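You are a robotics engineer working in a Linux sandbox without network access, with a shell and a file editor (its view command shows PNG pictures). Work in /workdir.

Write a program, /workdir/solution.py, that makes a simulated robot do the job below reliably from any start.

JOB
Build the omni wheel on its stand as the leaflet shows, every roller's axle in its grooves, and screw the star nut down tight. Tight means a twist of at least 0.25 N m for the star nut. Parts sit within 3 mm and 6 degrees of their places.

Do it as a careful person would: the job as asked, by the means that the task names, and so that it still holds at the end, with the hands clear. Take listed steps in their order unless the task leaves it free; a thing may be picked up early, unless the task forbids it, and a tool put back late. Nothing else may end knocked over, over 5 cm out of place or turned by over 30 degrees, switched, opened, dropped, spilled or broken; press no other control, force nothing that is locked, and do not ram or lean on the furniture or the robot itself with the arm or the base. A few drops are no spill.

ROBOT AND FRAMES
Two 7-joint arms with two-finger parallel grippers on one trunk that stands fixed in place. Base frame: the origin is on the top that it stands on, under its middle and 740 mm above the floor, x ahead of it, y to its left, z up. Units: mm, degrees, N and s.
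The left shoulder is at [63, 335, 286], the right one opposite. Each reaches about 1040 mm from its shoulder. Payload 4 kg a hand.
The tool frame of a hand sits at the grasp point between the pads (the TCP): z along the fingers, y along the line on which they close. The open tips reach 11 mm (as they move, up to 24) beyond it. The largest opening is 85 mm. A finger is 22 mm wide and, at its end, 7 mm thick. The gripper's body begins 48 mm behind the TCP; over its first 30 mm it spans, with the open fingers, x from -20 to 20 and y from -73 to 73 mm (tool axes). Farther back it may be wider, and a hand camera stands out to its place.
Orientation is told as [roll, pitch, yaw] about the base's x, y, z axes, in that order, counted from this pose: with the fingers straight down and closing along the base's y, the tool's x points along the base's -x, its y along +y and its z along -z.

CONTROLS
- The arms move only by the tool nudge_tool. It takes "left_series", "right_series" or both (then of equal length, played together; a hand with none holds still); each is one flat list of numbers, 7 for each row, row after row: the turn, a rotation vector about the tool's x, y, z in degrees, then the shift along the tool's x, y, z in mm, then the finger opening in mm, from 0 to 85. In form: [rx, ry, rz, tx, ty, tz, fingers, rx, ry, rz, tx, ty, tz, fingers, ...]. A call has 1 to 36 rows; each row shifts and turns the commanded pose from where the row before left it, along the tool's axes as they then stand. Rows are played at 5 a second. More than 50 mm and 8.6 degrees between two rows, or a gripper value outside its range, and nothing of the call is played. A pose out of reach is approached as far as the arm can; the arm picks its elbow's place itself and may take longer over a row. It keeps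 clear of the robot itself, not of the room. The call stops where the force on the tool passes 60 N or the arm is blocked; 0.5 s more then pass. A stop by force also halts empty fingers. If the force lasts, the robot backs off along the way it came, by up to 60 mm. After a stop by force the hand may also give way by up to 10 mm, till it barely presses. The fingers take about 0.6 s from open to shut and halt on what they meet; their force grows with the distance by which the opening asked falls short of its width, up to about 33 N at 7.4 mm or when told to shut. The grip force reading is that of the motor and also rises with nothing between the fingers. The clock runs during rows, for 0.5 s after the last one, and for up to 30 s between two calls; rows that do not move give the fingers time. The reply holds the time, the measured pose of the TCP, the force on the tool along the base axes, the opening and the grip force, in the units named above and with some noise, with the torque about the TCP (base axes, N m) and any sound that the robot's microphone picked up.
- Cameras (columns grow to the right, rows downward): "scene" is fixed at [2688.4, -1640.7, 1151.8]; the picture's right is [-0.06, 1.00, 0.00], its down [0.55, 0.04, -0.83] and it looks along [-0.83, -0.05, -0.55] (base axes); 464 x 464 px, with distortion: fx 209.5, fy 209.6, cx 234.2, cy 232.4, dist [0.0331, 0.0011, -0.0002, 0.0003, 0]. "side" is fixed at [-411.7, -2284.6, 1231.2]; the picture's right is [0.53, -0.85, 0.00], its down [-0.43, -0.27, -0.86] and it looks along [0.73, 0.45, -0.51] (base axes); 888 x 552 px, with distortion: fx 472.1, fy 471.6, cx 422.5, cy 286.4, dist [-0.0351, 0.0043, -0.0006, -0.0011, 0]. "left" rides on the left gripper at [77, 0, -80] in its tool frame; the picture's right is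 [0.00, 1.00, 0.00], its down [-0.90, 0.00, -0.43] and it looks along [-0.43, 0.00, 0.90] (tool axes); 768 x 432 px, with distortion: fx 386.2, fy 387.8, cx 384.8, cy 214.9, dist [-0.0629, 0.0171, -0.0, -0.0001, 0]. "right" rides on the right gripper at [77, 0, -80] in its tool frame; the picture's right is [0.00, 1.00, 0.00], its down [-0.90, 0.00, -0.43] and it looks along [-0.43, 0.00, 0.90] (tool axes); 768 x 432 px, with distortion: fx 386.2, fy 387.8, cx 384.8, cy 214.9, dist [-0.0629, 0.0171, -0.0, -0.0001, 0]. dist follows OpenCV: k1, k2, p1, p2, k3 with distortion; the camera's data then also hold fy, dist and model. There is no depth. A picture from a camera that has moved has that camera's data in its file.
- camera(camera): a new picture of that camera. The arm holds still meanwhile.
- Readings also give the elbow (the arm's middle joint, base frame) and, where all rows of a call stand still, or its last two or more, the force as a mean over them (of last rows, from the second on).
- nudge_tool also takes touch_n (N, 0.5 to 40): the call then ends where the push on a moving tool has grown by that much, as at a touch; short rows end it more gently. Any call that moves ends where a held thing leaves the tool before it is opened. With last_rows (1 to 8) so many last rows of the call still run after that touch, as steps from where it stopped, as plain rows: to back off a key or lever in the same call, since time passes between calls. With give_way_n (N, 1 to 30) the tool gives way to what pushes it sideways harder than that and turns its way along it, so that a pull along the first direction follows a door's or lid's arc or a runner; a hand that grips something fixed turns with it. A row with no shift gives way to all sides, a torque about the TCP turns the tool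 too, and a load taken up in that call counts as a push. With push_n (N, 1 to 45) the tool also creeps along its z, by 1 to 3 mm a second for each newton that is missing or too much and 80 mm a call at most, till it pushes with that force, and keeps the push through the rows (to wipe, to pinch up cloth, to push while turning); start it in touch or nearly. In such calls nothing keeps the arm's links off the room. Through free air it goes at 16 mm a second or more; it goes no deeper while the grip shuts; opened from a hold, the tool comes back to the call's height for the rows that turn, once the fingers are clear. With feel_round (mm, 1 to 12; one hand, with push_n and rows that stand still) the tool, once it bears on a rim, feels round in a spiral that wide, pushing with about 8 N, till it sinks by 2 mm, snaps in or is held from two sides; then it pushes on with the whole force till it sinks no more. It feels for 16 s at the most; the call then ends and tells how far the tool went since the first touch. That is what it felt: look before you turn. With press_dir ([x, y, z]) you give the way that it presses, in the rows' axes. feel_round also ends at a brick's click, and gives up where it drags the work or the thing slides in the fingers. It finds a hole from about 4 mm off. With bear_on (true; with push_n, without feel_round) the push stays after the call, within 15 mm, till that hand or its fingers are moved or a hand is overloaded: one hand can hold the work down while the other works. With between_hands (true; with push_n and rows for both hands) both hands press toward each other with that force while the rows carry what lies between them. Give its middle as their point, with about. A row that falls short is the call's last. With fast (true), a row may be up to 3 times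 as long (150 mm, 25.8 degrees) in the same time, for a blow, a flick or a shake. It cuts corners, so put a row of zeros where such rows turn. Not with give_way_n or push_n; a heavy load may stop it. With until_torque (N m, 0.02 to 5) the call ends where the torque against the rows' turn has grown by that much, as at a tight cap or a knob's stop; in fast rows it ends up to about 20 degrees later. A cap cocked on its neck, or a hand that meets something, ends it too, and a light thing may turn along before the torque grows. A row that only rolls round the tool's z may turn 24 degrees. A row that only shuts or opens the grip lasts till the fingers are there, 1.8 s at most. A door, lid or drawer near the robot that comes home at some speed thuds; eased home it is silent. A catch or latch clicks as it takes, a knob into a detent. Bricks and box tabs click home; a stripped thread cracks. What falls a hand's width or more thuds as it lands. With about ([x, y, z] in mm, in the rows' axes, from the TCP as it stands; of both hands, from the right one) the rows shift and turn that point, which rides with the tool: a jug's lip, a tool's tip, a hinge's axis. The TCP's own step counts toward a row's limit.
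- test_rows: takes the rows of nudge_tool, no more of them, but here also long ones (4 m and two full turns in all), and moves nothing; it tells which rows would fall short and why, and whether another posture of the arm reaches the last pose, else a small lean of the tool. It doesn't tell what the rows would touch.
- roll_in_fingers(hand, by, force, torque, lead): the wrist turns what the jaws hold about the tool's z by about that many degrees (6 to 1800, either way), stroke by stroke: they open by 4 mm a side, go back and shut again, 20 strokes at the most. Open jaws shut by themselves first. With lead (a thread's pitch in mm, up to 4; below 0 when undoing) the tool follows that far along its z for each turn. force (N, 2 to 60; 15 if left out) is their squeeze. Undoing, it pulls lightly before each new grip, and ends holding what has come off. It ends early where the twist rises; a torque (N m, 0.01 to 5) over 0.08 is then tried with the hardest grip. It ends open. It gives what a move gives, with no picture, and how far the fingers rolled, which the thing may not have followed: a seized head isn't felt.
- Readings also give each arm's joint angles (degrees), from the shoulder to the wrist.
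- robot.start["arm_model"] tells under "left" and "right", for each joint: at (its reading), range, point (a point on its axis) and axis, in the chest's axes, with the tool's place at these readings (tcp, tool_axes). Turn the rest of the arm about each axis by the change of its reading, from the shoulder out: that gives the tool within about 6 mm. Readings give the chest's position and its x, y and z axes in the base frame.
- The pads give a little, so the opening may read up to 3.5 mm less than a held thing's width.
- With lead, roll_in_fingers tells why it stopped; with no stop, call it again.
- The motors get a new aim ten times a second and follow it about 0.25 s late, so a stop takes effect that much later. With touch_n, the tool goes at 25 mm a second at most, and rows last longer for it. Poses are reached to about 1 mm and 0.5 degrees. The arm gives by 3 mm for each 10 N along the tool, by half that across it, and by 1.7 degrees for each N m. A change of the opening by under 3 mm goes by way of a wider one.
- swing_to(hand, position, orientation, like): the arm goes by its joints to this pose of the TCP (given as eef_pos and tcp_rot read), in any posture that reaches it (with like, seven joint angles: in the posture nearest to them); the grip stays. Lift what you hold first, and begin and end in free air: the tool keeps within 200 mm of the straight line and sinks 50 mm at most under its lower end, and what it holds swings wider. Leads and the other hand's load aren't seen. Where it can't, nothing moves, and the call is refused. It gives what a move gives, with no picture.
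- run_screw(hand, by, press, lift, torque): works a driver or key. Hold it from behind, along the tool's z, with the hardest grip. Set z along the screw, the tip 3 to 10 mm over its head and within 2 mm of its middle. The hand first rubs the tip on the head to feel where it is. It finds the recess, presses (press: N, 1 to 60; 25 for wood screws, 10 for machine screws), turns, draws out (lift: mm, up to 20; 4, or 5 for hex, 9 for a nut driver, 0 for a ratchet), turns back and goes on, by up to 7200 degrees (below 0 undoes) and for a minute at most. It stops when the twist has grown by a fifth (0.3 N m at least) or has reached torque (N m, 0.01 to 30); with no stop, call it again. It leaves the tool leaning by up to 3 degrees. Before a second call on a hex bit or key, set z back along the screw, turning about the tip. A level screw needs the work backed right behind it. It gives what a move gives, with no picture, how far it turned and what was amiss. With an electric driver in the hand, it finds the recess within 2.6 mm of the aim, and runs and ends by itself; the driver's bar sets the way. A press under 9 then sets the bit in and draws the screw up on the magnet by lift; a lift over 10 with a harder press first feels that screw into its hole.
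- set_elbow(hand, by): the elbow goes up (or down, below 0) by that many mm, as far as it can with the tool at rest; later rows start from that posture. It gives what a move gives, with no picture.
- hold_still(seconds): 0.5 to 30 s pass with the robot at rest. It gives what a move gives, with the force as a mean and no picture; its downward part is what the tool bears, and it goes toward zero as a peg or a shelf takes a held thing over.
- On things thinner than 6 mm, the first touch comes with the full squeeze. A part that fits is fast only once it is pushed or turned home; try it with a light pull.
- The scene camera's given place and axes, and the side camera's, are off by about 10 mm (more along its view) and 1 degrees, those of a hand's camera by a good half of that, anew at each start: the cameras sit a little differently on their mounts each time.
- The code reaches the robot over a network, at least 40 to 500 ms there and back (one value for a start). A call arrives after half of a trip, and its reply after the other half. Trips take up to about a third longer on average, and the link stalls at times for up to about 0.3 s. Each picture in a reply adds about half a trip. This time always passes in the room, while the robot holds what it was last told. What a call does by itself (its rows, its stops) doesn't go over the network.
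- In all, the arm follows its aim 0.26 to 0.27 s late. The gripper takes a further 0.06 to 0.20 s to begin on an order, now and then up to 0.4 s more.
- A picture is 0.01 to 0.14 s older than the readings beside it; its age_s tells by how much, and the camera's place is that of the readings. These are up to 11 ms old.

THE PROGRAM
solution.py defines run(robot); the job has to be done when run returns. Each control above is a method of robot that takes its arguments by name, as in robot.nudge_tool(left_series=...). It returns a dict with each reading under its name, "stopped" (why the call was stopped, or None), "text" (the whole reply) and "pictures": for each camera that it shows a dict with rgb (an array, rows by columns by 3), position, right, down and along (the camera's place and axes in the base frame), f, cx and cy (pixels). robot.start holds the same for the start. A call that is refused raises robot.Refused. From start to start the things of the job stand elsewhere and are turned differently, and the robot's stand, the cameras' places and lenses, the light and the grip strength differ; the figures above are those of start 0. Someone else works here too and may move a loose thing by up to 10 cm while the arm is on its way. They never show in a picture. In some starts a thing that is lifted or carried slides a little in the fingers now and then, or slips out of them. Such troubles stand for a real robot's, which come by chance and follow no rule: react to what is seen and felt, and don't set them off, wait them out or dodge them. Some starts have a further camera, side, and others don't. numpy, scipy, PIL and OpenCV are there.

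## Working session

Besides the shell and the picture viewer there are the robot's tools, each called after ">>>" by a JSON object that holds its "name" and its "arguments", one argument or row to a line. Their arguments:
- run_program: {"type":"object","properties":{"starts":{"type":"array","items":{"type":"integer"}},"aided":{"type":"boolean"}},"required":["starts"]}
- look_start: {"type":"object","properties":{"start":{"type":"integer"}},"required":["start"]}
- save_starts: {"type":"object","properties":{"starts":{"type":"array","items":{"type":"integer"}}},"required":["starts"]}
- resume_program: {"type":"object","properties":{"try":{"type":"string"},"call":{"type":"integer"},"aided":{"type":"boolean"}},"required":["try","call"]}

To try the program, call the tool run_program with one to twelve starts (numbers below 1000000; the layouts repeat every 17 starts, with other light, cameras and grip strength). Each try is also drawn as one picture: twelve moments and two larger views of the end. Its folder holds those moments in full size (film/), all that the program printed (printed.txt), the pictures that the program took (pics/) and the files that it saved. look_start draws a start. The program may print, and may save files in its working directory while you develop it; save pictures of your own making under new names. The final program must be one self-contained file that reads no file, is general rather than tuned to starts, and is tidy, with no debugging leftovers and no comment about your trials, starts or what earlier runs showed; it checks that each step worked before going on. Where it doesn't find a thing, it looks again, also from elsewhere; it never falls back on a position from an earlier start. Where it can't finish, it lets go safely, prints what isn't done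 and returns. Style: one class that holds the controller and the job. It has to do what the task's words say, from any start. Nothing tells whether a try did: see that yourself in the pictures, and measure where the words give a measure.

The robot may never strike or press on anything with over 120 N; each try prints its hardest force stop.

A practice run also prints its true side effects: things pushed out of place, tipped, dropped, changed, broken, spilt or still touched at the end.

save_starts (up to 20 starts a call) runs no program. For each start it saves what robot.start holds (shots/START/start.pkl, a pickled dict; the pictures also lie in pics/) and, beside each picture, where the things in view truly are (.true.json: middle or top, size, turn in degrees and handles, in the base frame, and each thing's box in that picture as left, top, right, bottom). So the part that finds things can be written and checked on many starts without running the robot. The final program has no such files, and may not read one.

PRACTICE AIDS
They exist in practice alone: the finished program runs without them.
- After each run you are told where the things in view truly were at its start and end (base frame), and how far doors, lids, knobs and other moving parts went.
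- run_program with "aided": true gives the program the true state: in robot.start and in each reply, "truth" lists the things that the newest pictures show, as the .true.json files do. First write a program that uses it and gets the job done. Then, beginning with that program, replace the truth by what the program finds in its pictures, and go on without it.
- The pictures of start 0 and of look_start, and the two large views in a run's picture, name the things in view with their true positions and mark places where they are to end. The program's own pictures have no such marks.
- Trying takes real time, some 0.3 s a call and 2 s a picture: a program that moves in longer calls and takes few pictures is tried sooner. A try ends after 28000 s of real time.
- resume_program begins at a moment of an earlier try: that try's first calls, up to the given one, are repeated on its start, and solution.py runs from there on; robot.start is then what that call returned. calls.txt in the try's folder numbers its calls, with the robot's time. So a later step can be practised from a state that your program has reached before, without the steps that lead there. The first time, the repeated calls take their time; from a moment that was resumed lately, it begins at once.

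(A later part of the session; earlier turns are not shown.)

>>> {"name": "run_program", "arguments": {
  "starts": [87,88,90,91,92,93,94,95,96,97,98,99]
}}

```text
start 87: the program ran to its end; ended at 956 s after 430 calls; force stops 0; side effects: none; picture: runs/032_start87/film.png
truly, at the start (base frame, mm): wheel stand middle [522.0, -105.0, 69.0], turned 3.0 degrees; rubber roller middle [193.0, -118.0, 29.0], turned 2.0 degrees; rubber roller middle [195.0, -178.0, 29.0], turned 2.0 degrees; rubber roller middle [198.0, -238.0, 29.0], turned 2.0 degrees; rubber roller middle [200.0, -298.0, 29.0], turned 2.0 degrees; rubber roller middle [295.0, -114.0, 29.0], turned 2.0 degrees; rubber roller middle [297.0, -174.0, 29.0], turned 2.0 degrees; rubber roller middle [299.0, -234.0, 29.0], turned 2.0 degrees; rubber roller middle [302.0, -294.0, 29.0], turned 2.0 degrees; wheel plate middle [490.0, -274.0, 9.0], turned -146.0 degrees; wheel plate middle [689.0, -136.0, 28.0], turned -8.0 degrees; wheel plate middle [865.0, -330.0, 22.0], turned -85.0 degrees; star nut middle [643.0, -324.0, 20.0], turned 48.0 degrees; omni wheel leaflet middle [526.0, 132.0, 133.0], turned -14.0 degrees; omni wheel parts board middle [247.0, -205.0, 16.0], turned 2.0 degrees
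truly, at the end (base frame, mm): wheel stand middle [523.0, -106.0, 69.0], turned 3.0 degrees; rubber roller middle [553.0, -72.0, 92.0], turned 138.0 degrees; rubber roller middle [488.0, -75.0, 92.0], turned -132.0 degrees; rubber roller middle [492.0, -140.0, 92.0], turned -42.0 degrees; rubber roller middle [557.0, -136.0, 92.0], turned 48.0 degrees; rubber roller middle [520.0, -59.0, 56.0], turned -177.0 degrees; rubber roller middle [568.0, -103.0, 56.0], turned 94.0 degrees; rubber roller middle [477.0, -109.0, 56.0], turned -87.0 degrees; rubber roller middle [525.0, -152.0, 56.0], turned 3.0 degrees; wheel plate middle [523.0, -106.0, 51.0], turned -177.0 degrees; wheel plate middle [523.0, -106.0, 78.0], turned 3.0 degrees; wheel plate middle [522.0, -105.0, 108.0], turned -87.0 degrees; star nut middle [523.0, -106.0, 129.0], turned 24.0 degrees; omni wheel leaflet middle [526.0, 132.0, 133.0], turned -14.0 degrees; omni wheel parts board middle [761.0, -213.0, 5.0], turned -2.0 degrees; omni wheel parts board middle [246.0, -205.0, 16.0], turned 2.0 degrees
calls 430 real 1496 cpu 27

start 88: the program ran to its end; ended at 914 s after 404 calls; force stops 0; side effects: none; picture: runs/032_start88/film.png
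truly, at the start (base frame, mm): wheel stand middle [493.0, -291.0, 69.0], turned -162.0 degrees; rubber roller middle [208.0, -187.0, 29.0], turned 5.0 degrees; rubber roller middle [213.0, -246.0, 29.0], turned 5.0 degrees; rubber roller middle [218.0, -306.0, 29.0], turned 5.0 degrees; rubber roller middle [304.0, -118.0, 29.0], turned 5.0 degrees; rubber roller middle [310.0, -178.0, 29.0], turned 5.0 degrees; rubber roller middle [315.0, -238.0, 29.0], turned 5.0 degrees; rubber roller middle [320.0, -297.0, 29.0], turned 5.0 degrees; wheel plate middle [681.0, -292.0, 19.0], turned -169.0 degrees; wheel plate middle [648.0, -116.0, 28.0], turned 174.0 degrees; wheel plate middle [820.0, -101.0, 22.0], turned 102.0 degrees; star nut middle [900.0, -252.0, 20.0], turned 125.0 degrees; omni wheel leaflet middle [462.0, 89.0, 133.0], turned 4.0 degrees; omni wheel parts board middle [776.0, -212.0, 5.0], turned 6.0 degrees; omni wheel parts board middle [261.0, -211.0, 16.0], turned 5.0 degrees
truly, at the end (base frame, mm): wheel stand middle [493.0, -291.0, 69.0], turned -162.0 degrees; rubber roller middle [513.0, -250.0, 92.0], turned 153.0 degrees; rubber roller middle [451.0, -271.0, 92.0], turned -117.0 degrees; rubber roller middle [472.0, -332.0, 92.0], turned -27.0 degrees; rubber roller middle [533.0, -311.0, 92.0], turned 63.0 degrees; rubber roller middle [449.0, -305.0, 56.0], turned -72.0 degrees; rubber roller middle [479.0, -248.0, 56.0], turned -162.0 degrees; rubber roller middle [536.0, -277.0, 56.0], turned 108.0 degrees; rubber roller middle [507.0, -336.0, 56.0], turned 18.0 degrees; wheel plate middle [493.0, -291.0, 51.0], turned -162.0 degrees; wheel plate middle [492.0, -291.0, 78.0], turned -162.0 degrees; wheel plate middle [492.0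, -291.0, 108.0], turned 108.0 degrees; star nut middle [493.0, -291.0, 129.0], turned 36.0 degrees; omni wheel parts board middle [261.0, -211.0, 16.0], turned 5.0 degrees; omni wheel leaflet middle [462.0, 89.0, 133.0], turned 4.0 degrees; omni wheel parts board middle [776.0, -212.0, 5.0], turned 6.0 degrees
truly, parts that move: brown mailer left inner wall turns from 90 (shut) to 0 (open) degrees: 0 at the start, 0 to 0 on the way, 0 at the end; brown mailer left lid wing turns from 90 (shut) to 0 (open) degrees: 0 at the start, 0 to 0 on the way, 0 at the end; brown mailer left front ear turns from 90 (shut) to 0 (open) degrees: -0 at the start, -0 to -0 on the way, -0 at the end
calls 404 real 1311 cpu 23

start 90: the program ran to its end; ended at 890 s after 396 calls; force stops 0; side effects: none; picture: runs/032_start90/film.png
truly, at the start (base frame, mm): wheel stand middle [511.0, -254.0, 69.0], turned 163.0 degrees; rubber roller middle [188.0, -127.0, 29.0], turned 9.0 degrees; rubber roller middle [198.0, -186.0, 29.0], turned 9.0 degrees; rubber roller middle [207.0, -245.0, 29.0], turned 9.0 degrees; rubber roller middle [217.0, -304.0, 29.0], turned 9.0 degrees; rubber roller middle [289.0, -110.0, 29.0], turned 9.0 degrees; rubber roller middle [298.0, -169.0, 29.0], turned 9.0 degrees; rubber roller middle [308.0, -229.0, 29.0], turned 9.0 degrees; rubber roller middle [318.0, -288.0, 29.0], turned 9.0 degrees; wheel plate middle [689.0, -333.0, 19.0], turned 91.0 degrees; wheel plate middle [705.0, -124.0, 28.0], turned -5.0 degrees; wheel plate middle [883.0, -155.0, 22.0], turned 82.0 degrees; star nut middle [816.0, -20.0, 10.0], turned 50.0 degrees; omni wheel leaflet middle [518.0, 85.0, 133.0], turned 2.0 degrees; omni wheel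 parts board middle [781.0, -197.0, 5.0], turned 1.0 degrees
truly, at the end (base frame, mm): wheel stand middle [510.0, -255.0, 69.0], turned 163.0 degrees; rubber roller middle [488.0, -214.0, 92.0], turned -152.0 degrees; rubber roller middle [469.0, -277.0, 92.0], turned -61.0 degrees; rubber roller middle [532.0, -295.0, 92.0], turned 29.0 degrees; rubber roller middle [551.0, -233.0, 92.0], turned -61.0 degrees; rubber roller middle [522.0, -211.0, 56.0], turned 163.0 degrees; rubber roller middle [466.0, -242.0, 56.0], turned -107.0 degrees; rubber roller middle [496.0, -298.0, 56.0], turned -16.0 degrees; rubber roller middle [554.0, -268.0, 56.0], turned 73.0 degrees; wheel plate middle [510.0, -254.0, 51.0], turned 73.0 degrees; wheel plate middle [510.0, -255.0, 78.0], turned -16.0 degrees; wheel plate middle [510.0, -255.0, 108.0], turned -16.0 degrees; star nut middle [510.0, -255.0, 129.0], turned 30.0 degrees; omni wheel leaflet middle [518.0, 85.0, 133.0], turned 2.0 degrees; omni wheel parts board middle [251.0, -207.0, 16.0], turned 9.0 degrees; omni wheel parts board middle [781.0, -197.0, 5.0], turned 1.0 degrees
calls 396 real 1372 cpu 23

start 91: the program ran to its end; ended at 886 s after 415 calls; force stops 0; side effects: none; picture: runs/032_start91/film.png
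truly, at the start (base frame, mm): wheel stand middle [498.0, -121.0, 69.0], turned 164.0 degrees; rubber roller middle [192.0, -161.0, 29.0], turned 7.0 degrees; rubber roller middle [199.0, -220.0, 29.0], turned 7.0 degrees; rubber roller middle [206.0, -280.0, 29.0], turned 7.0 degrees; rubber roller middle [286.0, -89.0, 29.0], turned 7.0 degrees; rubber roller middle [293.0, -149.0, 29.0], turned 7.0 degrees; rubber roller middle [300.0, -208.0, 29.0], turned 7.0 degrees; rubber roller middle [307.0, -268.0, 29.0], turned 7.0 degrees; wheel plate middle [749.0, -325.0, 19.0], turned -114.0 degrees; wheel plate middle [719.0, -117.0, 28.0], turned -10.0 degrees; wheel plate middle [882.0, -62.0, 22.0], turned 78.0 degrees; star nut middle [539.0, -251.0, 10.0], turned 176.0 degrees; omni wheel leaflet middle [530.0, 153.0, 133.0], turned 18.0 degrees; omni wheel parts board middle [789.0, -197.0, 5.0], turned -4.0 degrees
truly, at the end (base frame, mm): wheel stand middle [498.0, -121.0, 69.0], turned 164.0 degrees; rubber roller middle [476.0, -81.0, 92.0], turned -152.0 degrees; rubber roller middle [457.0, -143.0, 92.0], turned -62.0 degrees; rubber roller middle [520.0, -162.0, 92.0], turned 28.0 degrees; rubber roller middle [538.0, -100.0, 92.0], turned 119.0 degrees; rubber roller middle [543.0, -134.0, 56.0], turned -106.0 degrees; rubber roller middle [455.0, -108.0, 56.0], turned -106.0 degrees; rubber roller middle [511.0, -77.0, 56.0], turned 164.0 degrees; rubber roller middle [486.0, -165.0, 56.0], turned -16.0 degrees; wheel plate middle [499.0, -121.0, 51.0], turned -106.0 degrees; wheel plate middle [498.0, -121.0, 78.0], turned -17.0 degrees; wheel plate middle [498.0, -121.0, 108.0], turned 163.0 degrees; star nut middle [498.0, -121.0, 129.0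], turned 150.0 degrees; omni wheel leaflet middle [530.0, 153.0, 133.0], turned 18.0 degrees; omni wheel parts board middle [244.0, -184.0, 16.0], turned 7.0 degrees; omni wheel parts board middle [789.0, -197.0, 5.0], turned -4.0 degrees
truly, parts that move: brown mailer left inner wall turns from 90 (shut) to 0 (open) degrees: 0 at the start, 0 to 0 on the way, 0 at the end
calls 415 real 1322 cpu 23

start 92: the program ran to its end; ended at 966 s after 447 calls; force stops 0; side effects: none; picture: runs/032_start92/film.png
truly, at the start (base frame, mm): wheel stand middle [491.0, -84.0, 69.0], turned 176.0 degrees; rubber roller middle [230.0, -128.0, 29.0], turned -7.0 degrees; rubber roller middle [223.0, -188.0, 29.0], turned -7.0 degrees; rubber roller middle [215.0, -247.0, 29.0], turned -7.0 degrees; rubber roller middle [207.0, -307.0, 29.0], turned -7.0 degrees; rubber roller middle [331.0, -141.0, 29.0], turned -7.0 degrees; rubber roller middle [324.0, -201.0, 29.0], turned -7.0 degrees; rubber roller middle [316.0, -260.0, 29.0], turned -7.0 degrees; rubber roller middle [308.0, -320.0, 29.0], turned -7.0 degrees; wheel plate middle [505.0, -312.0, 9.0], turned -83.0 degrees; wheel plate middle [748.0, -89.0, 28.0], turned 17.0 degrees; wheel plate middle [704.0, -280.0, 22.0], turned 148.0 degrees; star nut middle [883.0, -288.0, 20.0], turned 36.0 degrees; omni wheel leaflet middle [470.0, 149.0, 133.0], turned 9.0 degrees; omni wheel parts board middle [269.0, -223.0, 16.0], turned -7.0 degrees
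truly, at the end (base frame, mm): wheel stand middle [490.0, -84.0, 69.0], turned 175.0 degrees; rubber roller middle [456.0, -114.0, 92.0], turned -49.0 degrees; rubber roller middle [461.0, -50.0, 92.0], turned -139.0 degrees; rubber roller middle [521.0, -119.0, 92.0], turned 41.0 degrees; rubber roller middle [525.0, -54.0, 92.0], turned 131.0 degrees; rubber roller middle [493.0, -39.0, 56.0], turned -4.0 degrees; rubber roller middle [487.0, -131.0, 56.0], turned -4.0 degrees; rubber roller middle [445.0, -81.0, 56.0], turned -94.0 degrees; rubber roller middle [536.0, -88.0, 56.0], turned 86.0 degrees; wheel plate middle [490.0, -85.0, 51.0], turned 176.0 degrees; wheel plate middle [490.0, -84.0, 78.0], turned -4.0 degrees; wheel plate middle [490.0, -84.0, 108.0], turned 176.0 degrees; star nut middle [490.0, -84.0, 129.0], turned 41.0 degrees; omni wheel leaflet middle [470.0, 149.0, 133.0], turned 9.0 degrees; omni wheel parts board middle [268.0, -223.0, 16.0], turned -7.0 degrees; omni wheel parts board middle [780.0, -185.0, 5.0], turned -5.0 degrees
calls 447 real 1389 cpu 26

start 93: the program ran to its end; ended at 894 s after 399 calls; force stops 0; side effects: none; picture: runs/032_start93/film.png
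truly, at the start (base frame, mm): wheel stand middle [499.0, -92.0, 69.0], turned 98.0 degrees; rubber roller middle [212.0, -195.0, 29.0], turned 1.0 degrees; rubber roller middle [214.0, -315.0, 29.0], turned 1.0 degrees; rubber roller middle [313.0, -133.0, 29.0], turned 1.0 degrees; rubber roller middle [314.0, -193.0, 29.0], turned 1.0 degrees; rubber roller middle [315.0, -253.0, 29.0], turned 1.0 degrees; rubber roller middle [316.0, -313.0, 29.0], turned 1.0 degrees; wheel plate middle [610.0, -296.0, 17.0], turned -85.0 degrees; wheel plate middle [745.0, -89.0, 28.0], turned 142.0 degrees; wheel plate middle [922.0, -85.0, 22.0], turned -79.0 degrees; star nut middle [751.0, -310.0, 20.0], turned -48.0 degrees; omni wheel leaflet middle [473.0, 137.0, 133.0], turned 3.0 degrees; omni wheel parts board middle [263.0, -223.0, 16.0], turned 1.0 degrees; omni wheel parts board middle [775.0, -177.0, 5.0], turned -2.0 degrees
truly, at the end (base frame, mm): wheel stand middle [499.0, -92.0, 69.0], turned 98.0 degrees; rubber roller middle [526.0, -54.0, 92.0], turned 143.0 degrees; rubber roller middle [461.0, -64.0, 92.0], turned -127.0 degrees; rubber roller middle [471.0, -128.0, 92.0], turned -37.0 degrees; rubber roller middle [535.0, -119.0, 92.0], turned 53.0 degrees; rubber roller middle [454.0, -98.0, 56.0], turned -81.0 degrees; rubber roller middle [493.0, -46.0, 56.0], turned -172.0 degrees; rubber roller middle [544.0, -85.0, 56.0], turned 99.0 degrees; rubber roller middle [506.0, -136.0, 56.0], turned 9.0 degrees; wheel plate middle [499.0, -92.0, 51.0], turned -81.0 degrees; wheel plate middle [499.0, -91.0, 78.0], turned -172.0 degrees; wheel plate middle [499.0, -92.0, 108.0], turned -172.0 degrees; star nut middle [499.0, -92.0, 129.0], turned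 -38.0 degrees; omni wheel leaflet middle [473.0, 137.0, 133.0], turned 3.0 degrees; omni wheel parts board middle [266.0, -223.0, 16.0], turned 1.0 degrees; omni wheel parts board middle [775.0, -177.0, 5.0], turned -2.0 degrees
truly, parts that move: brown mailer left inner wall turns from 90 (shut) to 0 (open) degrees: 0 at the start, 0 to 0 on the way, 0 at the end
calls 399 real 1365 cpu 21

start 94: the program ran to its end; ended at 937 s after 393 calls; force stops 0; side effects: none; picture: runs/032_start94/film.png
truly, at the start (base frame, mm): wheel stand middle [515.0, -91.0, 69.0], turned -73.0 degrees; rubber roller middle [196.0, -93.0, 29.0], turned 2.0 degrees; rubber roller middle [197.0, -153.0, 29.0], turned 2.0 degrees; rubber roller middle [199.0, -213.0, 29.0], turned 2.0 degrees; rubber roller middle [200.0, -273.0, 29.0], turned 2.0 degrees; rubber roller middle [298.0, -90.0, 29.0], turned 2.0 degrees; rubber roller middle [299.0, -150.0, 29.0], turned 2.0 degrees; rubber roller middle [301.0, -210.0, 29.0], turned 2.0 degrees; rubber roller middle [302.0, -270.0, 29.0], turned 2.0 degrees; wheel plate middle [711.0, -311.0, 19.0], turned 42.0 degrees; wheel plate middle [713.0, -131.0, 28.0], turned 4.0 degrees; wheel plate middle [855.0, -31.0, 22.0], turned -10.0 degrees; star nut middle [966.0, -211.0, 11.0], turned 35.0 degrees; omni wheel leaflet middle [554.0, 151.0, 133.0], turned 1.0 degrees; omni wheel parts board middle [249.0, -181.0, 16.0], turned 2.0 degrees
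truly, at the end (base frame, mm): wheel stand middle [515.0, -92.0, 69.0], turned -73.0 degrees; rubber roller middle [476.0, -70.0, 92.0], turned -118.0 degrees; rubber roller middle [537.0, -50.0, 92.0], turned 152.0 degrees; rubber roller middle [493.0, -132.0, 92.0], turned -27.0 degrees; rubber roller middle [557.0, -113.0, 92.0], turned 62.0 degrees; rubber roller middle [529.0, -135.0, 56.0], turned -163.0 degrees; rubber roller middle [471.0, -104.0, 56.0], turned -73.0 degrees; rubber roller middle [559.0, -78.0, 56.0], turned 107.0 degrees; rubber roller middle [501.0, -47.0, 56.0], turned -163.0 degrees; wheel plate middle [515.0, -91.0, 51.0], turned 107.0 degrees; wheel plate middle [515.0, -92.0, 78.0], turned 17.0 degrees; wheel plate middle [515.0, -91.0, 108.0], turned -73.0 degrees; star nut middle [515.0, -92.0, 129.0], turned -83.0 degrees; omni wheel leaflet middle [554.0, 151.0, 133.0], turned 1.0 degrees; omni wheel parts board middle [248.0, -181.0, 16.0], turned 2.0 degrees; omni wheel parts board middle [799.0, -192.0, 5.0], turned 10.0 degrees
truly, parts that move: brown mailer left inner wall turns from 90 (shut) to 0 (open) degrees: 0 at the start, 0 to 0 on the way, 0 at the end
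calls 393 real 1476 cpu 23

start 95: the program ran to its end; ended at 932 s after 410 calls; force stops 0; side effects: none; picture: runs/032_start95/film.png
truly, at the start (base frame, mm): wheel stand middle [508.0, -276.0, 69.0], turned 147.0 degrees; rubber roller middle [225.0, -109.0, 29.0], turned -11.0 degrees; rubber roller middle [214.0, -168.0, 29.0], turned -11.0 degrees; rubber roller middle [203.0, -227.0, 29.0], turned -11.0 degrees; rubber roller middle [191.0, -286.0, 29.0], turned -11.0 degrees; rubber roller middle [325.0, -129.0, 29.0], turned -11.0 degrees; rubber roller middle [314.0, -188.0, 29.0], turned -11.0 degrees; rubber roller middle [303.0, -247.0, 29.0], turned -11.0 degrees; rubber roller middle [291.0, -306.0, 29.0], turned -11.0 degrees; wheel plate middle [701.0, -240.0, 19.0], turned 7.0 degrees; wheel plate middle [693.0, -90.0, 28.0], turned -3.0 degrees; wheel plate middle [922.0, -120.0, 21.0], turned 138.0 degrees; star nut middle [834.0, -296.0, 20.0], turned 41.0 degrees; omni wheel leaflet middle [526.0, 148.0, 133.0], turned 3.0 degrees; omni wheel parts board middle [258.0, -207.0, 16.0], turned -11.0 degrees; plug-in fuse middle [280.0, -6.0, -164.0], turned 90.0 degrees
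truly, at the end (base frame, mm): wheel stand middle [508.0, -276.0, 69.0], turned 147.0 degrees; rubber roller middle [498.0, -231.0, 92.0], turned -168.0 degrees; rubber roller middle [463.0, -286.0, 92.0], turned -78.0 degrees; rubber roller middle [518.0, -321.0, 92.0], turned 12.0 degrees; rubber roller middle [552.0, -265.0, 92.0], turned 102.0 degrees; rubber roller middle [483.0, -314.0, 56.0], turned 147.0 degrees; rubber roller middle [470.0, -251.0, 56.0], turned -123.0 degrees; rubber roller middle [532.0, -237.0, 56.0], turned 147.0 degrees; rubber roller middle [548.0, -301.0, 56.0], turned 57.0 degrees; wheel plate middle [508.0, -276.0, 51.0], turned 57.0 degrees; wheel plate middle [508.0, -276.0, 78.0], turned -33.0 degrees; wheel plate middle [508.0, -276.0, 108.0], turned 57.0 degrees; star nut middle [508.0, -276.0, 129.0], turned 15.0 degrees; omni wheel leaflet middle [526.0, 148.0, 133.0], turned 3.0 degrees; omni wheel parts board middle [259.0, -207.0, 16.0], turned -11.0 degrees; omni wheel parts board middle [772.0, -161.0, 5.0], turned 3.0 degrees
calls 410 real 1464 cpu 24

start 96: the program ran to its end; ended at 938 s after 396 calls; force stops 0; side effects: none; picture: runs/032_start96/film.png
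truly, at the start (base frame, mm): wheel stand middle [502.0, -115.0, 69.0], turned 138.0 degrees; rubber roller middle [215.0, -125.0, 29.0], turned -9.0 degrees; rubber roller middle [205.0, -184.0, 29.0], turned -9.0 degrees; rubber roller middle [196.0, -244.0, 29.0], turned -9.0 degrees; rubber roller middle [186.0, -303.0, 29.0], turned -9.0 degrees; rubber roller middle [316.0, -141.0, 29.0], turned -9.0 degrees; rubber roller middle [306.0, -201.0, 29.0], turned -9.0 degrees; rubber roller middle [297.0, -260.0, 29.0], turned -9.0 degrees; rubber roller middle [287.0, -319.0, 29.0], turned -9.0 degrees; wheel plate middle [737.0, -296.0, 19.0], turned -112.0 degrees; wheel plate middle [704.0, -94.0, 28.0], turned -4.0 degrees; wheel plate middle [873.0, -43.0, 22.0], turned 132.0 degrees; star nut middle [576.0, -257.0, 10.0], turned -69.0 degrees; omni wheel leaflet middle [474.0, 140.0, 133.0], turned -10.0 degrees; omni wheel parts board middle [782.0, -166.0, 5.0], turned 2.0 degrees; omni wheel parts board middle [251.0, -221.0, 16.0], turned -9.0 degrees
truly, at the end (base frame, mm): wheel stand middle [502.0, -115.0, 69.0], turned 138.0 degrees; rubber roller middle [536.0, -146.0, 56.0], turned 48.0 degrees; rubber roller middle [456.0, -117.0, 92.0], turned -88.0 degrees; rubber roller middle [504.0, -160.0, 92.0], turned 2.0 degrees; rubber roller middle [547.0, -113.0, 92.0], turned 93.0 degrees; rubber roller middle [472.0, -149.0, 56.0], turned -42.0 degrees; rubber roller middle [532.0, -81.0, 56.0], turned 138.0 degrees; rubber roller middle [468.0, -84.0, 56.0], turned -132.0 degrees; rubber roller middle [499.0, -69.0, 92.0], turned -177.0 degrees; wheel plate middle [502.0, -115.0, 51.0], turned -42.0 degrees; wheel plate middle [502.0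, -115.0, 78.0], turned 48.0 degrees; wheel plate middle [502.0, -115.0, 108.0], turned -132.0 degrees; star nut middle [502.0, -115.0, 129.0], turned -111.0 degrees; omni wheel leaflet middle [474.0, 140.0, 133.0], turned -10.0 degrees; omni wheel parts board middle [250.0, -221.0, 16.0], turned -9.0 degrees; omni wheel parts board middle [782.0, -166.0, 5.0], turned 2.0 degrees
truly, parts that move: brown mailer left lid wing turns from 90 (shut) to 0 (open) degrees: 0 at the start, 0 to 0 on the way, 0 at the end
calls 396 real 1472 cpu 22

start 97: the program ran to its end; ended at 871 s after 386 calls; force stops 0; side effects: none; picture: runs/032_start97/film.png
truly, at the start (base frame, mm): wheel stand middle [486.0, -283.0, 69.0], turned -8.0 degrees; rubber roller middle [187.0, -132.0, 29.0], turned 11.0 degrees; rubber roller middle [199.0, -191.0, 29.0], turned 11.0 degrees; rubber roller middle [210.0, -250.0, 29.0], turned 11.0 degrees; rubber roller middle [221.0, -309.0, 29.0], turned 11.0 degrees; rubber roller middle [288.0, -113.0, 29.0], turned 11.0 degrees; rubber roller middle [299.0, -172.0, 29.0], turned 11.0 degrees; rubber roller middle [310.0, -231.0, 29.0], turned 11.0 degrees; rubber roller middle [321.0, -290.0, 29.0], turned 11.0 degrees; wheel plate middle [672.0, -290.0, 19.0], turned -128.0 degrees; wheel plate middle [506.0, -88.0, 18.0], turned 56.0 degrees; wheel plate middle [855.0, -179.0, 22.0], turned 106.0 degrees; star nut middle [866.0, -338.0, 20.0], turned 5.0 degrees; omni wheel leaflet middle [505.0, 156.0, 133.0], turned 5.0 degrees; omni wheel parts board middle [793.0, -188.0, 5.0], turned -5.0 degrees; omni wheel parts board middle [254.0, -211.0, 16.0], turned 11.0 degrees
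truly, at the end (base frame, mm): wheel stand middle [486.0, -283.0, 69.0], turned -8.0 degrees; rubber roller middle [459.0, -246.0, 92.0], turned -144.0 degrees; rubber roller middle [449.0, -311.0, 92.0], turned -54.0 degrees; rubber roller middle [513.0, -320.0, 92.0], turned 36.0 degrees; rubber roller middle [523.0, -256.0, 92.0], turned -54.0 degrees; rubber roller middle [441.0, -277.0, 56.0], turned -98.0 degrees; rubber roller middle [494.0, -238.0, 56.0], turned 172.0 degrees; rubber roller middle [532.0, -290.0, 56.0], turned 82.0 degrees; rubber roller middle [480.0, -329.0, 56.0], turned 172.0 degrees; wheel plate middle [486.0, -283.0, 51.0], turned -98.0 degrees; wheel plate middle [486.0, -283.0, 78.0], turned -9.0 degrees; wheel plate middle [486.0, -283.0, 108.0], turned 81.0 degrees; star nut middle [486.0, -283.0, 129.0], turned -77.0 degrees; omni wheel leaflet middle [505.0, 156.0, 133.0], turned 5.0 degrees; omni wheel parts board middle [253.0, -211.0, 16.0], turned 11.0 degrees; omni wheel parts board middle [793.0, -188.0, 5.0], turned -5.0 degrees
truly, parts that move: brown mailer left lid wing turns from 90 (shut) to 0 (open) degrees: 0 at the start, 0 to 0 on the way, 0 at the end
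calls 386 real 1374 cpu 22

start 98: the program ran to its end; ended at 979 s after 390 calls; force stops 0; side effects: none; picture: runs/032_start98/film.png
truly, at the start (base frame, mm): wheel stand middle [506.0, -213.0, 69.0], turned -71.0 degrees; rubber roller middle [202.0, -112.0, 29.0], turned 3.0 degrees; rubber roller middle [205.0, -172.0, 29.0], turned 3.0 degrees; rubber roller middle [209.0, -231.0, 29.0], turned 3.0 degrees; rubber roller middle [212.0, -291.0, 29.0], turned 3.0 degrees; rubber roller middle [304.0, -106.0, 29.0], turned 3.0 degrees; rubber roller middle [307.0, -166.0, 29.0], turned 3.0 degrees; rubber roller middle [311.0, -226.0, 29.0], turned 3.0 degrees; rubber roller middle [314.0, -286.0, 29.0], turned 3.0 degrees; wheel plate middle [738.0, -284.0, 19.0], turned 179.0 degrees; wheel plate middle [691.0, -121.0, 28.0], turned 172.0 degrees; wheel plate middle [890.0, -73.0, 21.0], turned -57.0 degrees; star nut middle [900.0, -282.0, 20.0], turned -66.0 degrees; omni wheel leaflet middle [409.0, 143.0, 133.0], turned 15.0 degrees; omni wheel parts board middle [773.0, -219.0, 5.0], turned -3.0 degrees
truly, at the end (base frame, mm): wheel stand middle [505.0, -214.0, 69.0], turned -72.0 degrees; rubber roller middle [526.0, -173.0, 92.0], turned 153.0 degrees; rubber roller middle [464.0, -194.0, 92.0], turned -117.0 degrees; rubber roller middle [485.0, -256.0, 92.0], turned -27.0 degrees; rubber roller middle [546.0, -235.0, 92.0], turned 64.0 degrees; rubber roller middle [520.0, -257.0, 56.0], turned -162.0 degrees; rubber roller middle [491.0, -169.0, 56.0], turned -161.0 degrees; rubber roller middle [549.0, -199.0, 56.0], turned 109.0 degrees; rubber roller middle [462.0, -229.0, 56.0], turned -71.0 degrees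; wheel plate middle [506.0, -213.0, 51.0], turned -161.0 degrees; wheel plate middle [505.0, -214.0, 78.0], turned -162.0 degrees; wheel plate middle [506.0, -214.0, 108.0], turned -162.0 degrees; star nut middle [505.0, -214.0, 129.0], turned -150.0 degrees; omni wheel leaflet middle [409.0, 143.0, 133.0], turned 15.0 degrees; omni wheel parts board middle [260.0, -198.0, 16.0], turned 3.0 degrees; omni wheel parts board middle [773.0, -219.0, 5.0], turned -3.0 degrees
calls 390 real 1393 cpu 22

start 99: the program ran to its end; ended at 1074 s after 468 calls; force stops 0; side effects: none; picture: runs/032_start99/film.png
truly, at the start (base frame, mm): wheel stand middle [501.0, -209.0, 69.0], turned 120.0 degrees; rubber roller middle [208.0, -123.0, 29.0], turned -1.0 degrees; rubber roller middle [207.0, -183.0, 29.0], turned -1.0 degrees; rubber roller middle [207.0, -243.0, 29.0], turned -1.0 degrees; rubber roller middle [206.0, -303.0, 29.0], turned -1.0 degrees; rubber roller middle [310.0, -124.0, 29.0], turned -1.0 degrees; rubber roller middle [309.0, -184.0, 29.0], turned -1.0 degrees; rubber roller middle [309.0, -244.0, 29.0], turned -1.0 degrees; rubber roller middle [308.0, -304.0, 29.0], turned -1.0 degrees; wheel plate middle [716.0, -264.0, 19.0], turned -97.0 degrees; wheel plate middle [689.0, -114.0, 28.0], turned -3.0 degrees; wheel plate middle [863.0, -47.0, 22.0], turned -71.0 degrees; star nut middle [906.0, -188.0, 20.0], turned -147.0 degrees; omni wheel leaflet middle [457.0, 118.0, 133.0], turned 10.0 degrees; omni wheel parts board middle [767.0, -185.0, 5.0], turned 3.0 degrees
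truly, at the end (base frame, mm): wheel stand middle [498.0, -302.0, 69.0], turned 121.0 degrees; rubber roller middle [508.0, -257.0, 92.0], turned 166.0 degrees; rubber roller middle [453.0, -289.0, 92.0], turned -104.0 degrees; rubber roller middle [488.0, -346.0, 92.0], turned -14.0 degrees; rubber roller middle [543.0, -312.0, 92.0], turned 76.0 degrees; rubber roller middle [459.0, -325.0, 56.0], turned -59.0 degrees; rubber roller middle [474.0, -262.0, 56.0], turned -149.0 degrees; rubber roller middle [536.0, -277.0, 56.0], turned 121.0 degrees; rubber roller middle [522.0, -341.0, 56.0], turned 31.0 degrees; wheel plate middle [498.0, -302.0, 51.0], turned -59.0 degrees; wheel plate middle [498.0, -301.0, 78.0], turned -59.0 degrees; wheel plate middle [498.0, -301.0, 108.0], turned -149.0 degrees; star nut middle [498.0, -302.0, 129.0], turned -128.0 degrees; omni wheel leaflet middle [457.0, 118.0, 133.0], turned 10.0 degrees; omni wheel parts board middle [259.0, -212.0, 16.0], turned -1.0 degrees; omni wheel parts board middle [767.0, -185.0, 5.0], turned 3.0 degrees
calls 468 real 1500 cpu 31
```

```bash
cd /workdir && for d in runs/032_*; do echo "== $d"; grep -h '^!!' $(find $d -name log.txt) | cut -c1-150; grep -h -E 'roll_0|until_torque.: 0.4' $(find $d -name log.txt) | sed -E "s/q\[[^]]*\]//; s/\{'hand.*0\.7\}//; s/F\[[^]]*\]//" | cut -c1-250; done
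```

```text
== runs/032_start87
!! Mishap the yellow plate slipped (call 332)
!! see_on_stand -> None (call 344)
  417 roll_0  t824.5 [522.6, -105.5, 148.3] [0.1, 0.5, 63.6]  M[0.02, -0.01, 0.0] w58.7   ['fingers rolled: 900.0', 'strokes: 6']
  418 roll_0  t888.2 [522.5, -105.5, 146.8] [-0.6, 0.4, 3.7]  M[0.03, 0.0, 0.03] w58.7   ['fingers rolled: 780.0', 'strokes: 5']
  419 roll_0  t929.8 [522.6, -105.3, 145.0] [0.4, 0.4, 85.2]  M[-0.01, -0.01, -0.01] w59.7  the twist at the wrist rose to the torque asked for ['fingers rolled: 320.0', 'strokes: 4', 'stopped: the twist at the wrist rose to the torque asked for']
  428 nudge30 {'until_torque': 0.4} t952.9 [522.4, -105.2, 146.4] [-0.3, 0.0, -35.8]  M[0.15, 0.27, -0.15] w40.3  stopped in row 3 (right hand): the torque grew by the amount asked; the commanded pose is now the measured one ['stopped in row 3 (right
== runs/032_start88
  386 roll_0  t780.8 [493.1, -291.4, 152.1] [0.7, 0.3, 78.3]  M[-0.01, 0.01, 0.01] w58.8   ['fingers rolled: 900.0', 'strokes: 6']
  388 roll_0  t846.5 [493.1, -291.3, 149.2] [0.6, 0.2, -32.6]  M[-0.01, 0.0, 0.0] w58.8   ['fingers rolled: 830.0', 'strokes: 6']
  389 roll_0  t886.1 [492.7, -291.9, 148.2] [-0.1, -0.4, 97.2]  M[0.03, 0.0, -0.01] w59.9  the twist at the wrist rose to the torque asked for ['fingers rolled: 269.0', 'strokes: 4', 'stopped: the twist at the wrist rose to the torque asked for']
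  402 nudge30 {'until_torque': 0.4} t910.1 [492.9, -292.0, 146.2] [-0.5, 0.0, -84.2]  M[-0.39, -0.69, 0.0] w40.1  stopped in row 3 (right hand): the torque grew by the amount asked; the commanded pose is now the measured one ['stopped in row 3 (right
== runs/032_start90
  379 roll_0  t752.8 [510.4, -254.8, 151.2] [-0.4, -0.4, 73.2]  M[0.0, 0.01, 0.01] w58.7   ['fingers rolled: 900.0', 'strokes: 6']
  380 roll_0  t817.9 [510.2, -254.1, 148.5] [0.6, -0.2, -27.0]  M[-0.01, 0.0, 0.02] w58.7   ['fingers rolled: 820.0', 'strokes: 6']
  384 roll_0  t861.0 [510.4, -254.5, 148.0] [0.2, -0.1, 91.9]  M[-0.02, 0.02, -0.01] w58.6  the twist at the wrist rose to the torque asked for ['fingers rolled: 294.0', 'strokes: 4', 'stopped: the twist at the wrist rose to the torque asked for']
  394 nudge30 {'until_torque': 0.4} t886.0 [510.2, -254.7, 147.8] [-0.1, 0.0, -29.9]  M[-0.35, 0.57, 0.17] w40.1  stopped in row 4 (right hand): the torque grew by the amount asked; the commanded pose is now the measured one ['stopped in row 4 (right
== runs/032_start91
  402 roll_0  t756.2 [498.4, -121.1, 150.0] [0.0, -0.5, 73.6]  M[0.01, -0.01, 0.03] w58.8   ['fingers rolled: 900.0', 'strokes: 6']
  403 roll_0  t819.2 [497.8, -120.6, 147.9] [-0.2, -0.3, -6.3]  M[0.03, 0.0, -0.01] w58.8   ['fingers rolled: 800.0', 'strokes: 5']
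  404 roll_0  t860.2 [498.4, -120.8, 146.9] [0.2, 0.4, 92.1]  M[0.0, 0.0, 0.0] w59.9  the twist at the wrist rose to the torque asked for ['fingers rolled: 310.0', 'strokes: 4', 'stopped: the twist at the wrist rose to the torque asked for']
  413 nudge30 {'until_torque': 0.4} t882.9 [498.8, -120.9, 147.6] [-0.3, 0.2, -29.9]  M[0.47, -0.1, -0.15] w40.2  stopped in row 4 (right hand): the torque grew by the amount asked; the commanded pose is now the measured one ['stopped in row 4 (right
== runs/032_start92
  426 roll_0  t824.2 [490.7, -83.9, 150.9] [-0.3, -0.2, 85.8]  M[-0.02, 0.01, -0.03] w59.0   ['fingers rolled: 900.0', 'strokes: 6']
  432 roll_0  t893.3 [490.7, -84.1, 148.5] [-0.1, 0.0, 5.5]  M[-0.01, 0.0, 0.01] w58.7   ['fingers rolled: 800.0', 'strokes: 5']
  436 roll_0  t937.2 [490.2, -84.1, 146.7] [0.3, -0.9, 102.8]  M[0.02, 0.0, -0.01] w58.6  the twist at the wrist rose to the torque asked for ['fingers rolled: 319.0', 'strokes: 4', 'stopped: the twist at the wrist rose to the torque asked for']
  445 nudge30 {'until_torque': 0.4} t961.9 [490.3, -84.1, 146.4] [-0.4, 0.0, -19.7]  M[0.98, -0.35, 0.07] w39.9  stopped in row 4 (right hand): the torque grew by the amount asked; the commanded pose is now the measured one ['stopped in row 4 (right 
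== runs/032_start93
  384 roll_0  t762.9 [498.7, -91.6, 150.6] [-0.7, 0.4, 68.8]  M[0.04, 0.0, 0.02] w60.0   ['fingers rolled: 900.0', 'strokes: 6']
  386 roll_0  t825.1 [498.3, -91.6, 148.5] [0.1, 0.3, 8.8]  M[-0.01, -0.02, 0.0] w60.2   ['fingers rolled: 780.0', 'strokes: 5']
  388 roll_0  t867.3 [498.8, -92.2, 147.7] [0.2, -0.4, 83.2]  M[0.02, 0.02, -0.02] w59.9  the twist at the wrist rose to the torque asked for ['fingers rolled: 326.0', 'strokes: 4', 'stopped: the twist at the wrist rose to the torque asked for']
  397 nudge30 {'until_torque': 0.4} t890.2 [498.4, -91.0, 147.1] [-0.4, -0.2, -38.3]  M[-0.06, 0.26, -0.14] w40.0  stopped in row 3 (right hand): the torque grew by the amount asked; the commanded pose is now the measured one ['stopped in row 3 (righ
== runs/032_start94
  379 roll_0  t804.5 [515.3, -90.9, 149.8] [-0.2, -0.7, 76.2]  M[-0.01, -0.02, 0.01] w58.7   ['fingers rolled: 900.0', 'strokes: 6']
  381 roll_0  t868.8 [515.3, -91.0, 148.1] [0.1, -0.3, 6.5]  M[0.02, 0.0, -0.01] w58.8   ['fingers rolled: 790.0', 'strokes: 5']
  382 roll_0  t908.9 [515.1, -91.8, 146.7] [0.0, 0.5, 98.4]  M[0.0, -0.01, 0.01] w58.8  the twist at the wrist rose to the torque asked for ['fingers rolled: 320.0', 'strokes: 4', 'stopped: the twist at the wrist rose to the torque asked for']
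  391 nudge30 {'until_torque': 0.4} t933.9 [515.1, -91.5, 146.8] [-0.2, -0.1, -22.6]  M[0.71, 0.03, -0.35] w40.1  stopped in row 3 (right hand): the torque grew by the amount asked; the commanded pose is now the measured one ['stopped in row 3 (right
== runs/032_start95
  395 roll_0  t799.6 [508.2, -275.9, 149.9] [0.4, -0.6, 58.0]  M[0.01, 0.0, 0.01] w60.0   ['fingers rolled: 900.0', 'strokes: 6']
  397 roll_0  t863.7 [507.8, -276.0, 148.6] [0.5, 0.2, -22.1]  M[0.0, 0.01, 0.01] w60.1   ['fingers rolled: 800.0', 'strokes: 5']
  399 roll_0  t905.0 [508.0, -275.6, 147.5] [-0.1, -0.2, 75.8]  M[-0.02, -0.01, 0.04] w60.1  the twist at the wrist rose to the torque asked for ['fingers rolled: 295.0', 'strokes: 4', 'stopped: the twist at the wrist rose to the torque asked for']
  408 nudge30 {'until_torque': 0.4} t928.7 [507.2, -275.2, 146.6] [0.1, -0.2, -45.9]  M[-0.2, 0.33, -0.11] w39.7  stopped in row 4 (right hand): the torque grew by the amount asked; the commanded pose is now the measured one ['stopped in row 4 (right
== runs/032_start96
  380 roll_0  t797.9 [502.0, -114.2, 148.1] [0.9, 0.5, 107.8]  M[0.03, 0.04, 0.01] w60.1   ['fingers rolled: 900.0', 'strokes: 6']
  382 roll_0  t864.4 [501.1, -113.9, 145.7] [-0.2, -0.2, -2.4]  M[0.02, -0.02, 0.01] w59.3   ['fingers rolled: 830.0', 'strokes: 6']
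  385 roll_0  t915.2 [502.1, -114.8, 144.6] [0.3, -0.6, -171.5]  M[0.01, 0.01, 0.03] w59.7  the twist at the wrist rose to the torque asked for ['fingers rolled: 269.0', 'strokes: 5', 'stopped: the twist at the wrist rose to the torque asked for']
  394 nudge30 {'until_torque': 0.4} t934.3 [501.1, -113.9, 147.0] [0.2, 0.0, -51.8]  M[-0.08, 0.19, -0.05] w40.2  stopped in row 3 (right hand): the torque grew by the amount asked; the commanded pose is now the measured one ['stopped in row 3 (right
== runs/032_start97
  372 roll_0  t742.1 [485.6, -283.2, 153.3] [-0.8, 0.4, 81.2]  M[0.01, -0.01, 0.02] w58.8   ['fingers rolled: 900.0', 'strokes: 6']
  374 roll_0  t807.6 [486.1, -283.0, 151.8] [0.0, 0.2, -28.5]  M[0.02, 0.01, -0.01] w58.8   ['fingers rolled: 830.0', 'strokes: 6']
  375 roll_0  t846.9 [486.1, -282.9, 151.3] [0.3, -0.5, 104.0]  M[0.01, -0.01, -0.01] w58.8  the twist at the wrist rose to the torque asked for ['fingers rolled: 269.0', 'strokes: 4', 'stopped: the twist at the wrist rose to the torque asked for']
  384 nudge30 {'until_torque': 0.4} t867.0 [486.4, -283.4, 147.1] [-0.4, 0.1, -77.1]  M[-0.18, 0.81, -0.2] w40.0  stopped in row 3 (right hand): the torque grew by the amount asked; the commanded pose is now the measured one ['stopped in row 3 (right
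== runs/032_start98
  374 roll_0  t841.2 [505.9, -213.2, 151.8] [0.0, -0.9, 79.4]  M[-0.01, 0.02, 0.02] w59.6   ['fingers rolled: 900.0', 'strokes: 6']
  376 roll_0  t908.1 [505.0, -213.2, 149.9] [0.6, 0.1, -20.6]  M[-0.04, 0.0, 0.0] w59.0   ['fingers rolled: 820.0', 'strokes: 6']
  379 roll_0  t951.0 [505.6, -213.8, 149.0] [0.5, -0.5, 91.1]  M[0.03, 0.0, 0.0] w58.7  the twist at the wrist rose to the torque asked for ['fingers rolled: 300.0', 'strokes: 4', 'stopped: the twist at the wrist rose to the torque asked for']
  388 nudge30 {'until_torque': 0.4} t975.3 [506.3, -214.0, 145.8] [-0.3, 0.2, -30.5]  M[-0.12, -0.3, -0.41] w39.8  stopped in row 3 (right hand): the torque grew by the amount asked; the commanded pose is now the measured one ['stopped in row 3 (righ
== runs/032_start99
!! Mishap the roller slipped (call 188)
!! touch_roller -> None (call 197)
  451 roll_0  t939.3 [498.3, -301.9, 150.0] [0.9, -0.5, 31.0]  M[0.02, -0.04, 0.0] w58.7   ['fingers rolled: 900.0', 'strokes: 6']
  455 roll_0  t1003.8 [497.6, -301.9, 148.0] [0.1, -0.8, -29.0]  M[0.01, 0.0, -0.01] w58.7   ['fingers rolled: 780.0', 'strokes: 5']
  457 roll_0  t1046.1 [497.5, -301.9, 146.5] [0.1, 0.8, 52.9]  M[0.02, -0.04, 0.03] w58.9  the twist at the wrist rose to the torque asked for ['fingers rolled: 321.0', 'strokes: 4', 'stopped: the twist at the wrist rose to the torque asked for']
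  466 nudge30 {'until_torque': 0.4} t1070.2 [498.0, -301.7, 147.5] [-0.4, -0.1, -68.5]  M[-0.26, -0.36, -0.04] w39.7  stopped in row 4 (right hand): the torque grew by the amount asked; the commanded pose is now the measured one ['stopped in row 4 (r
```

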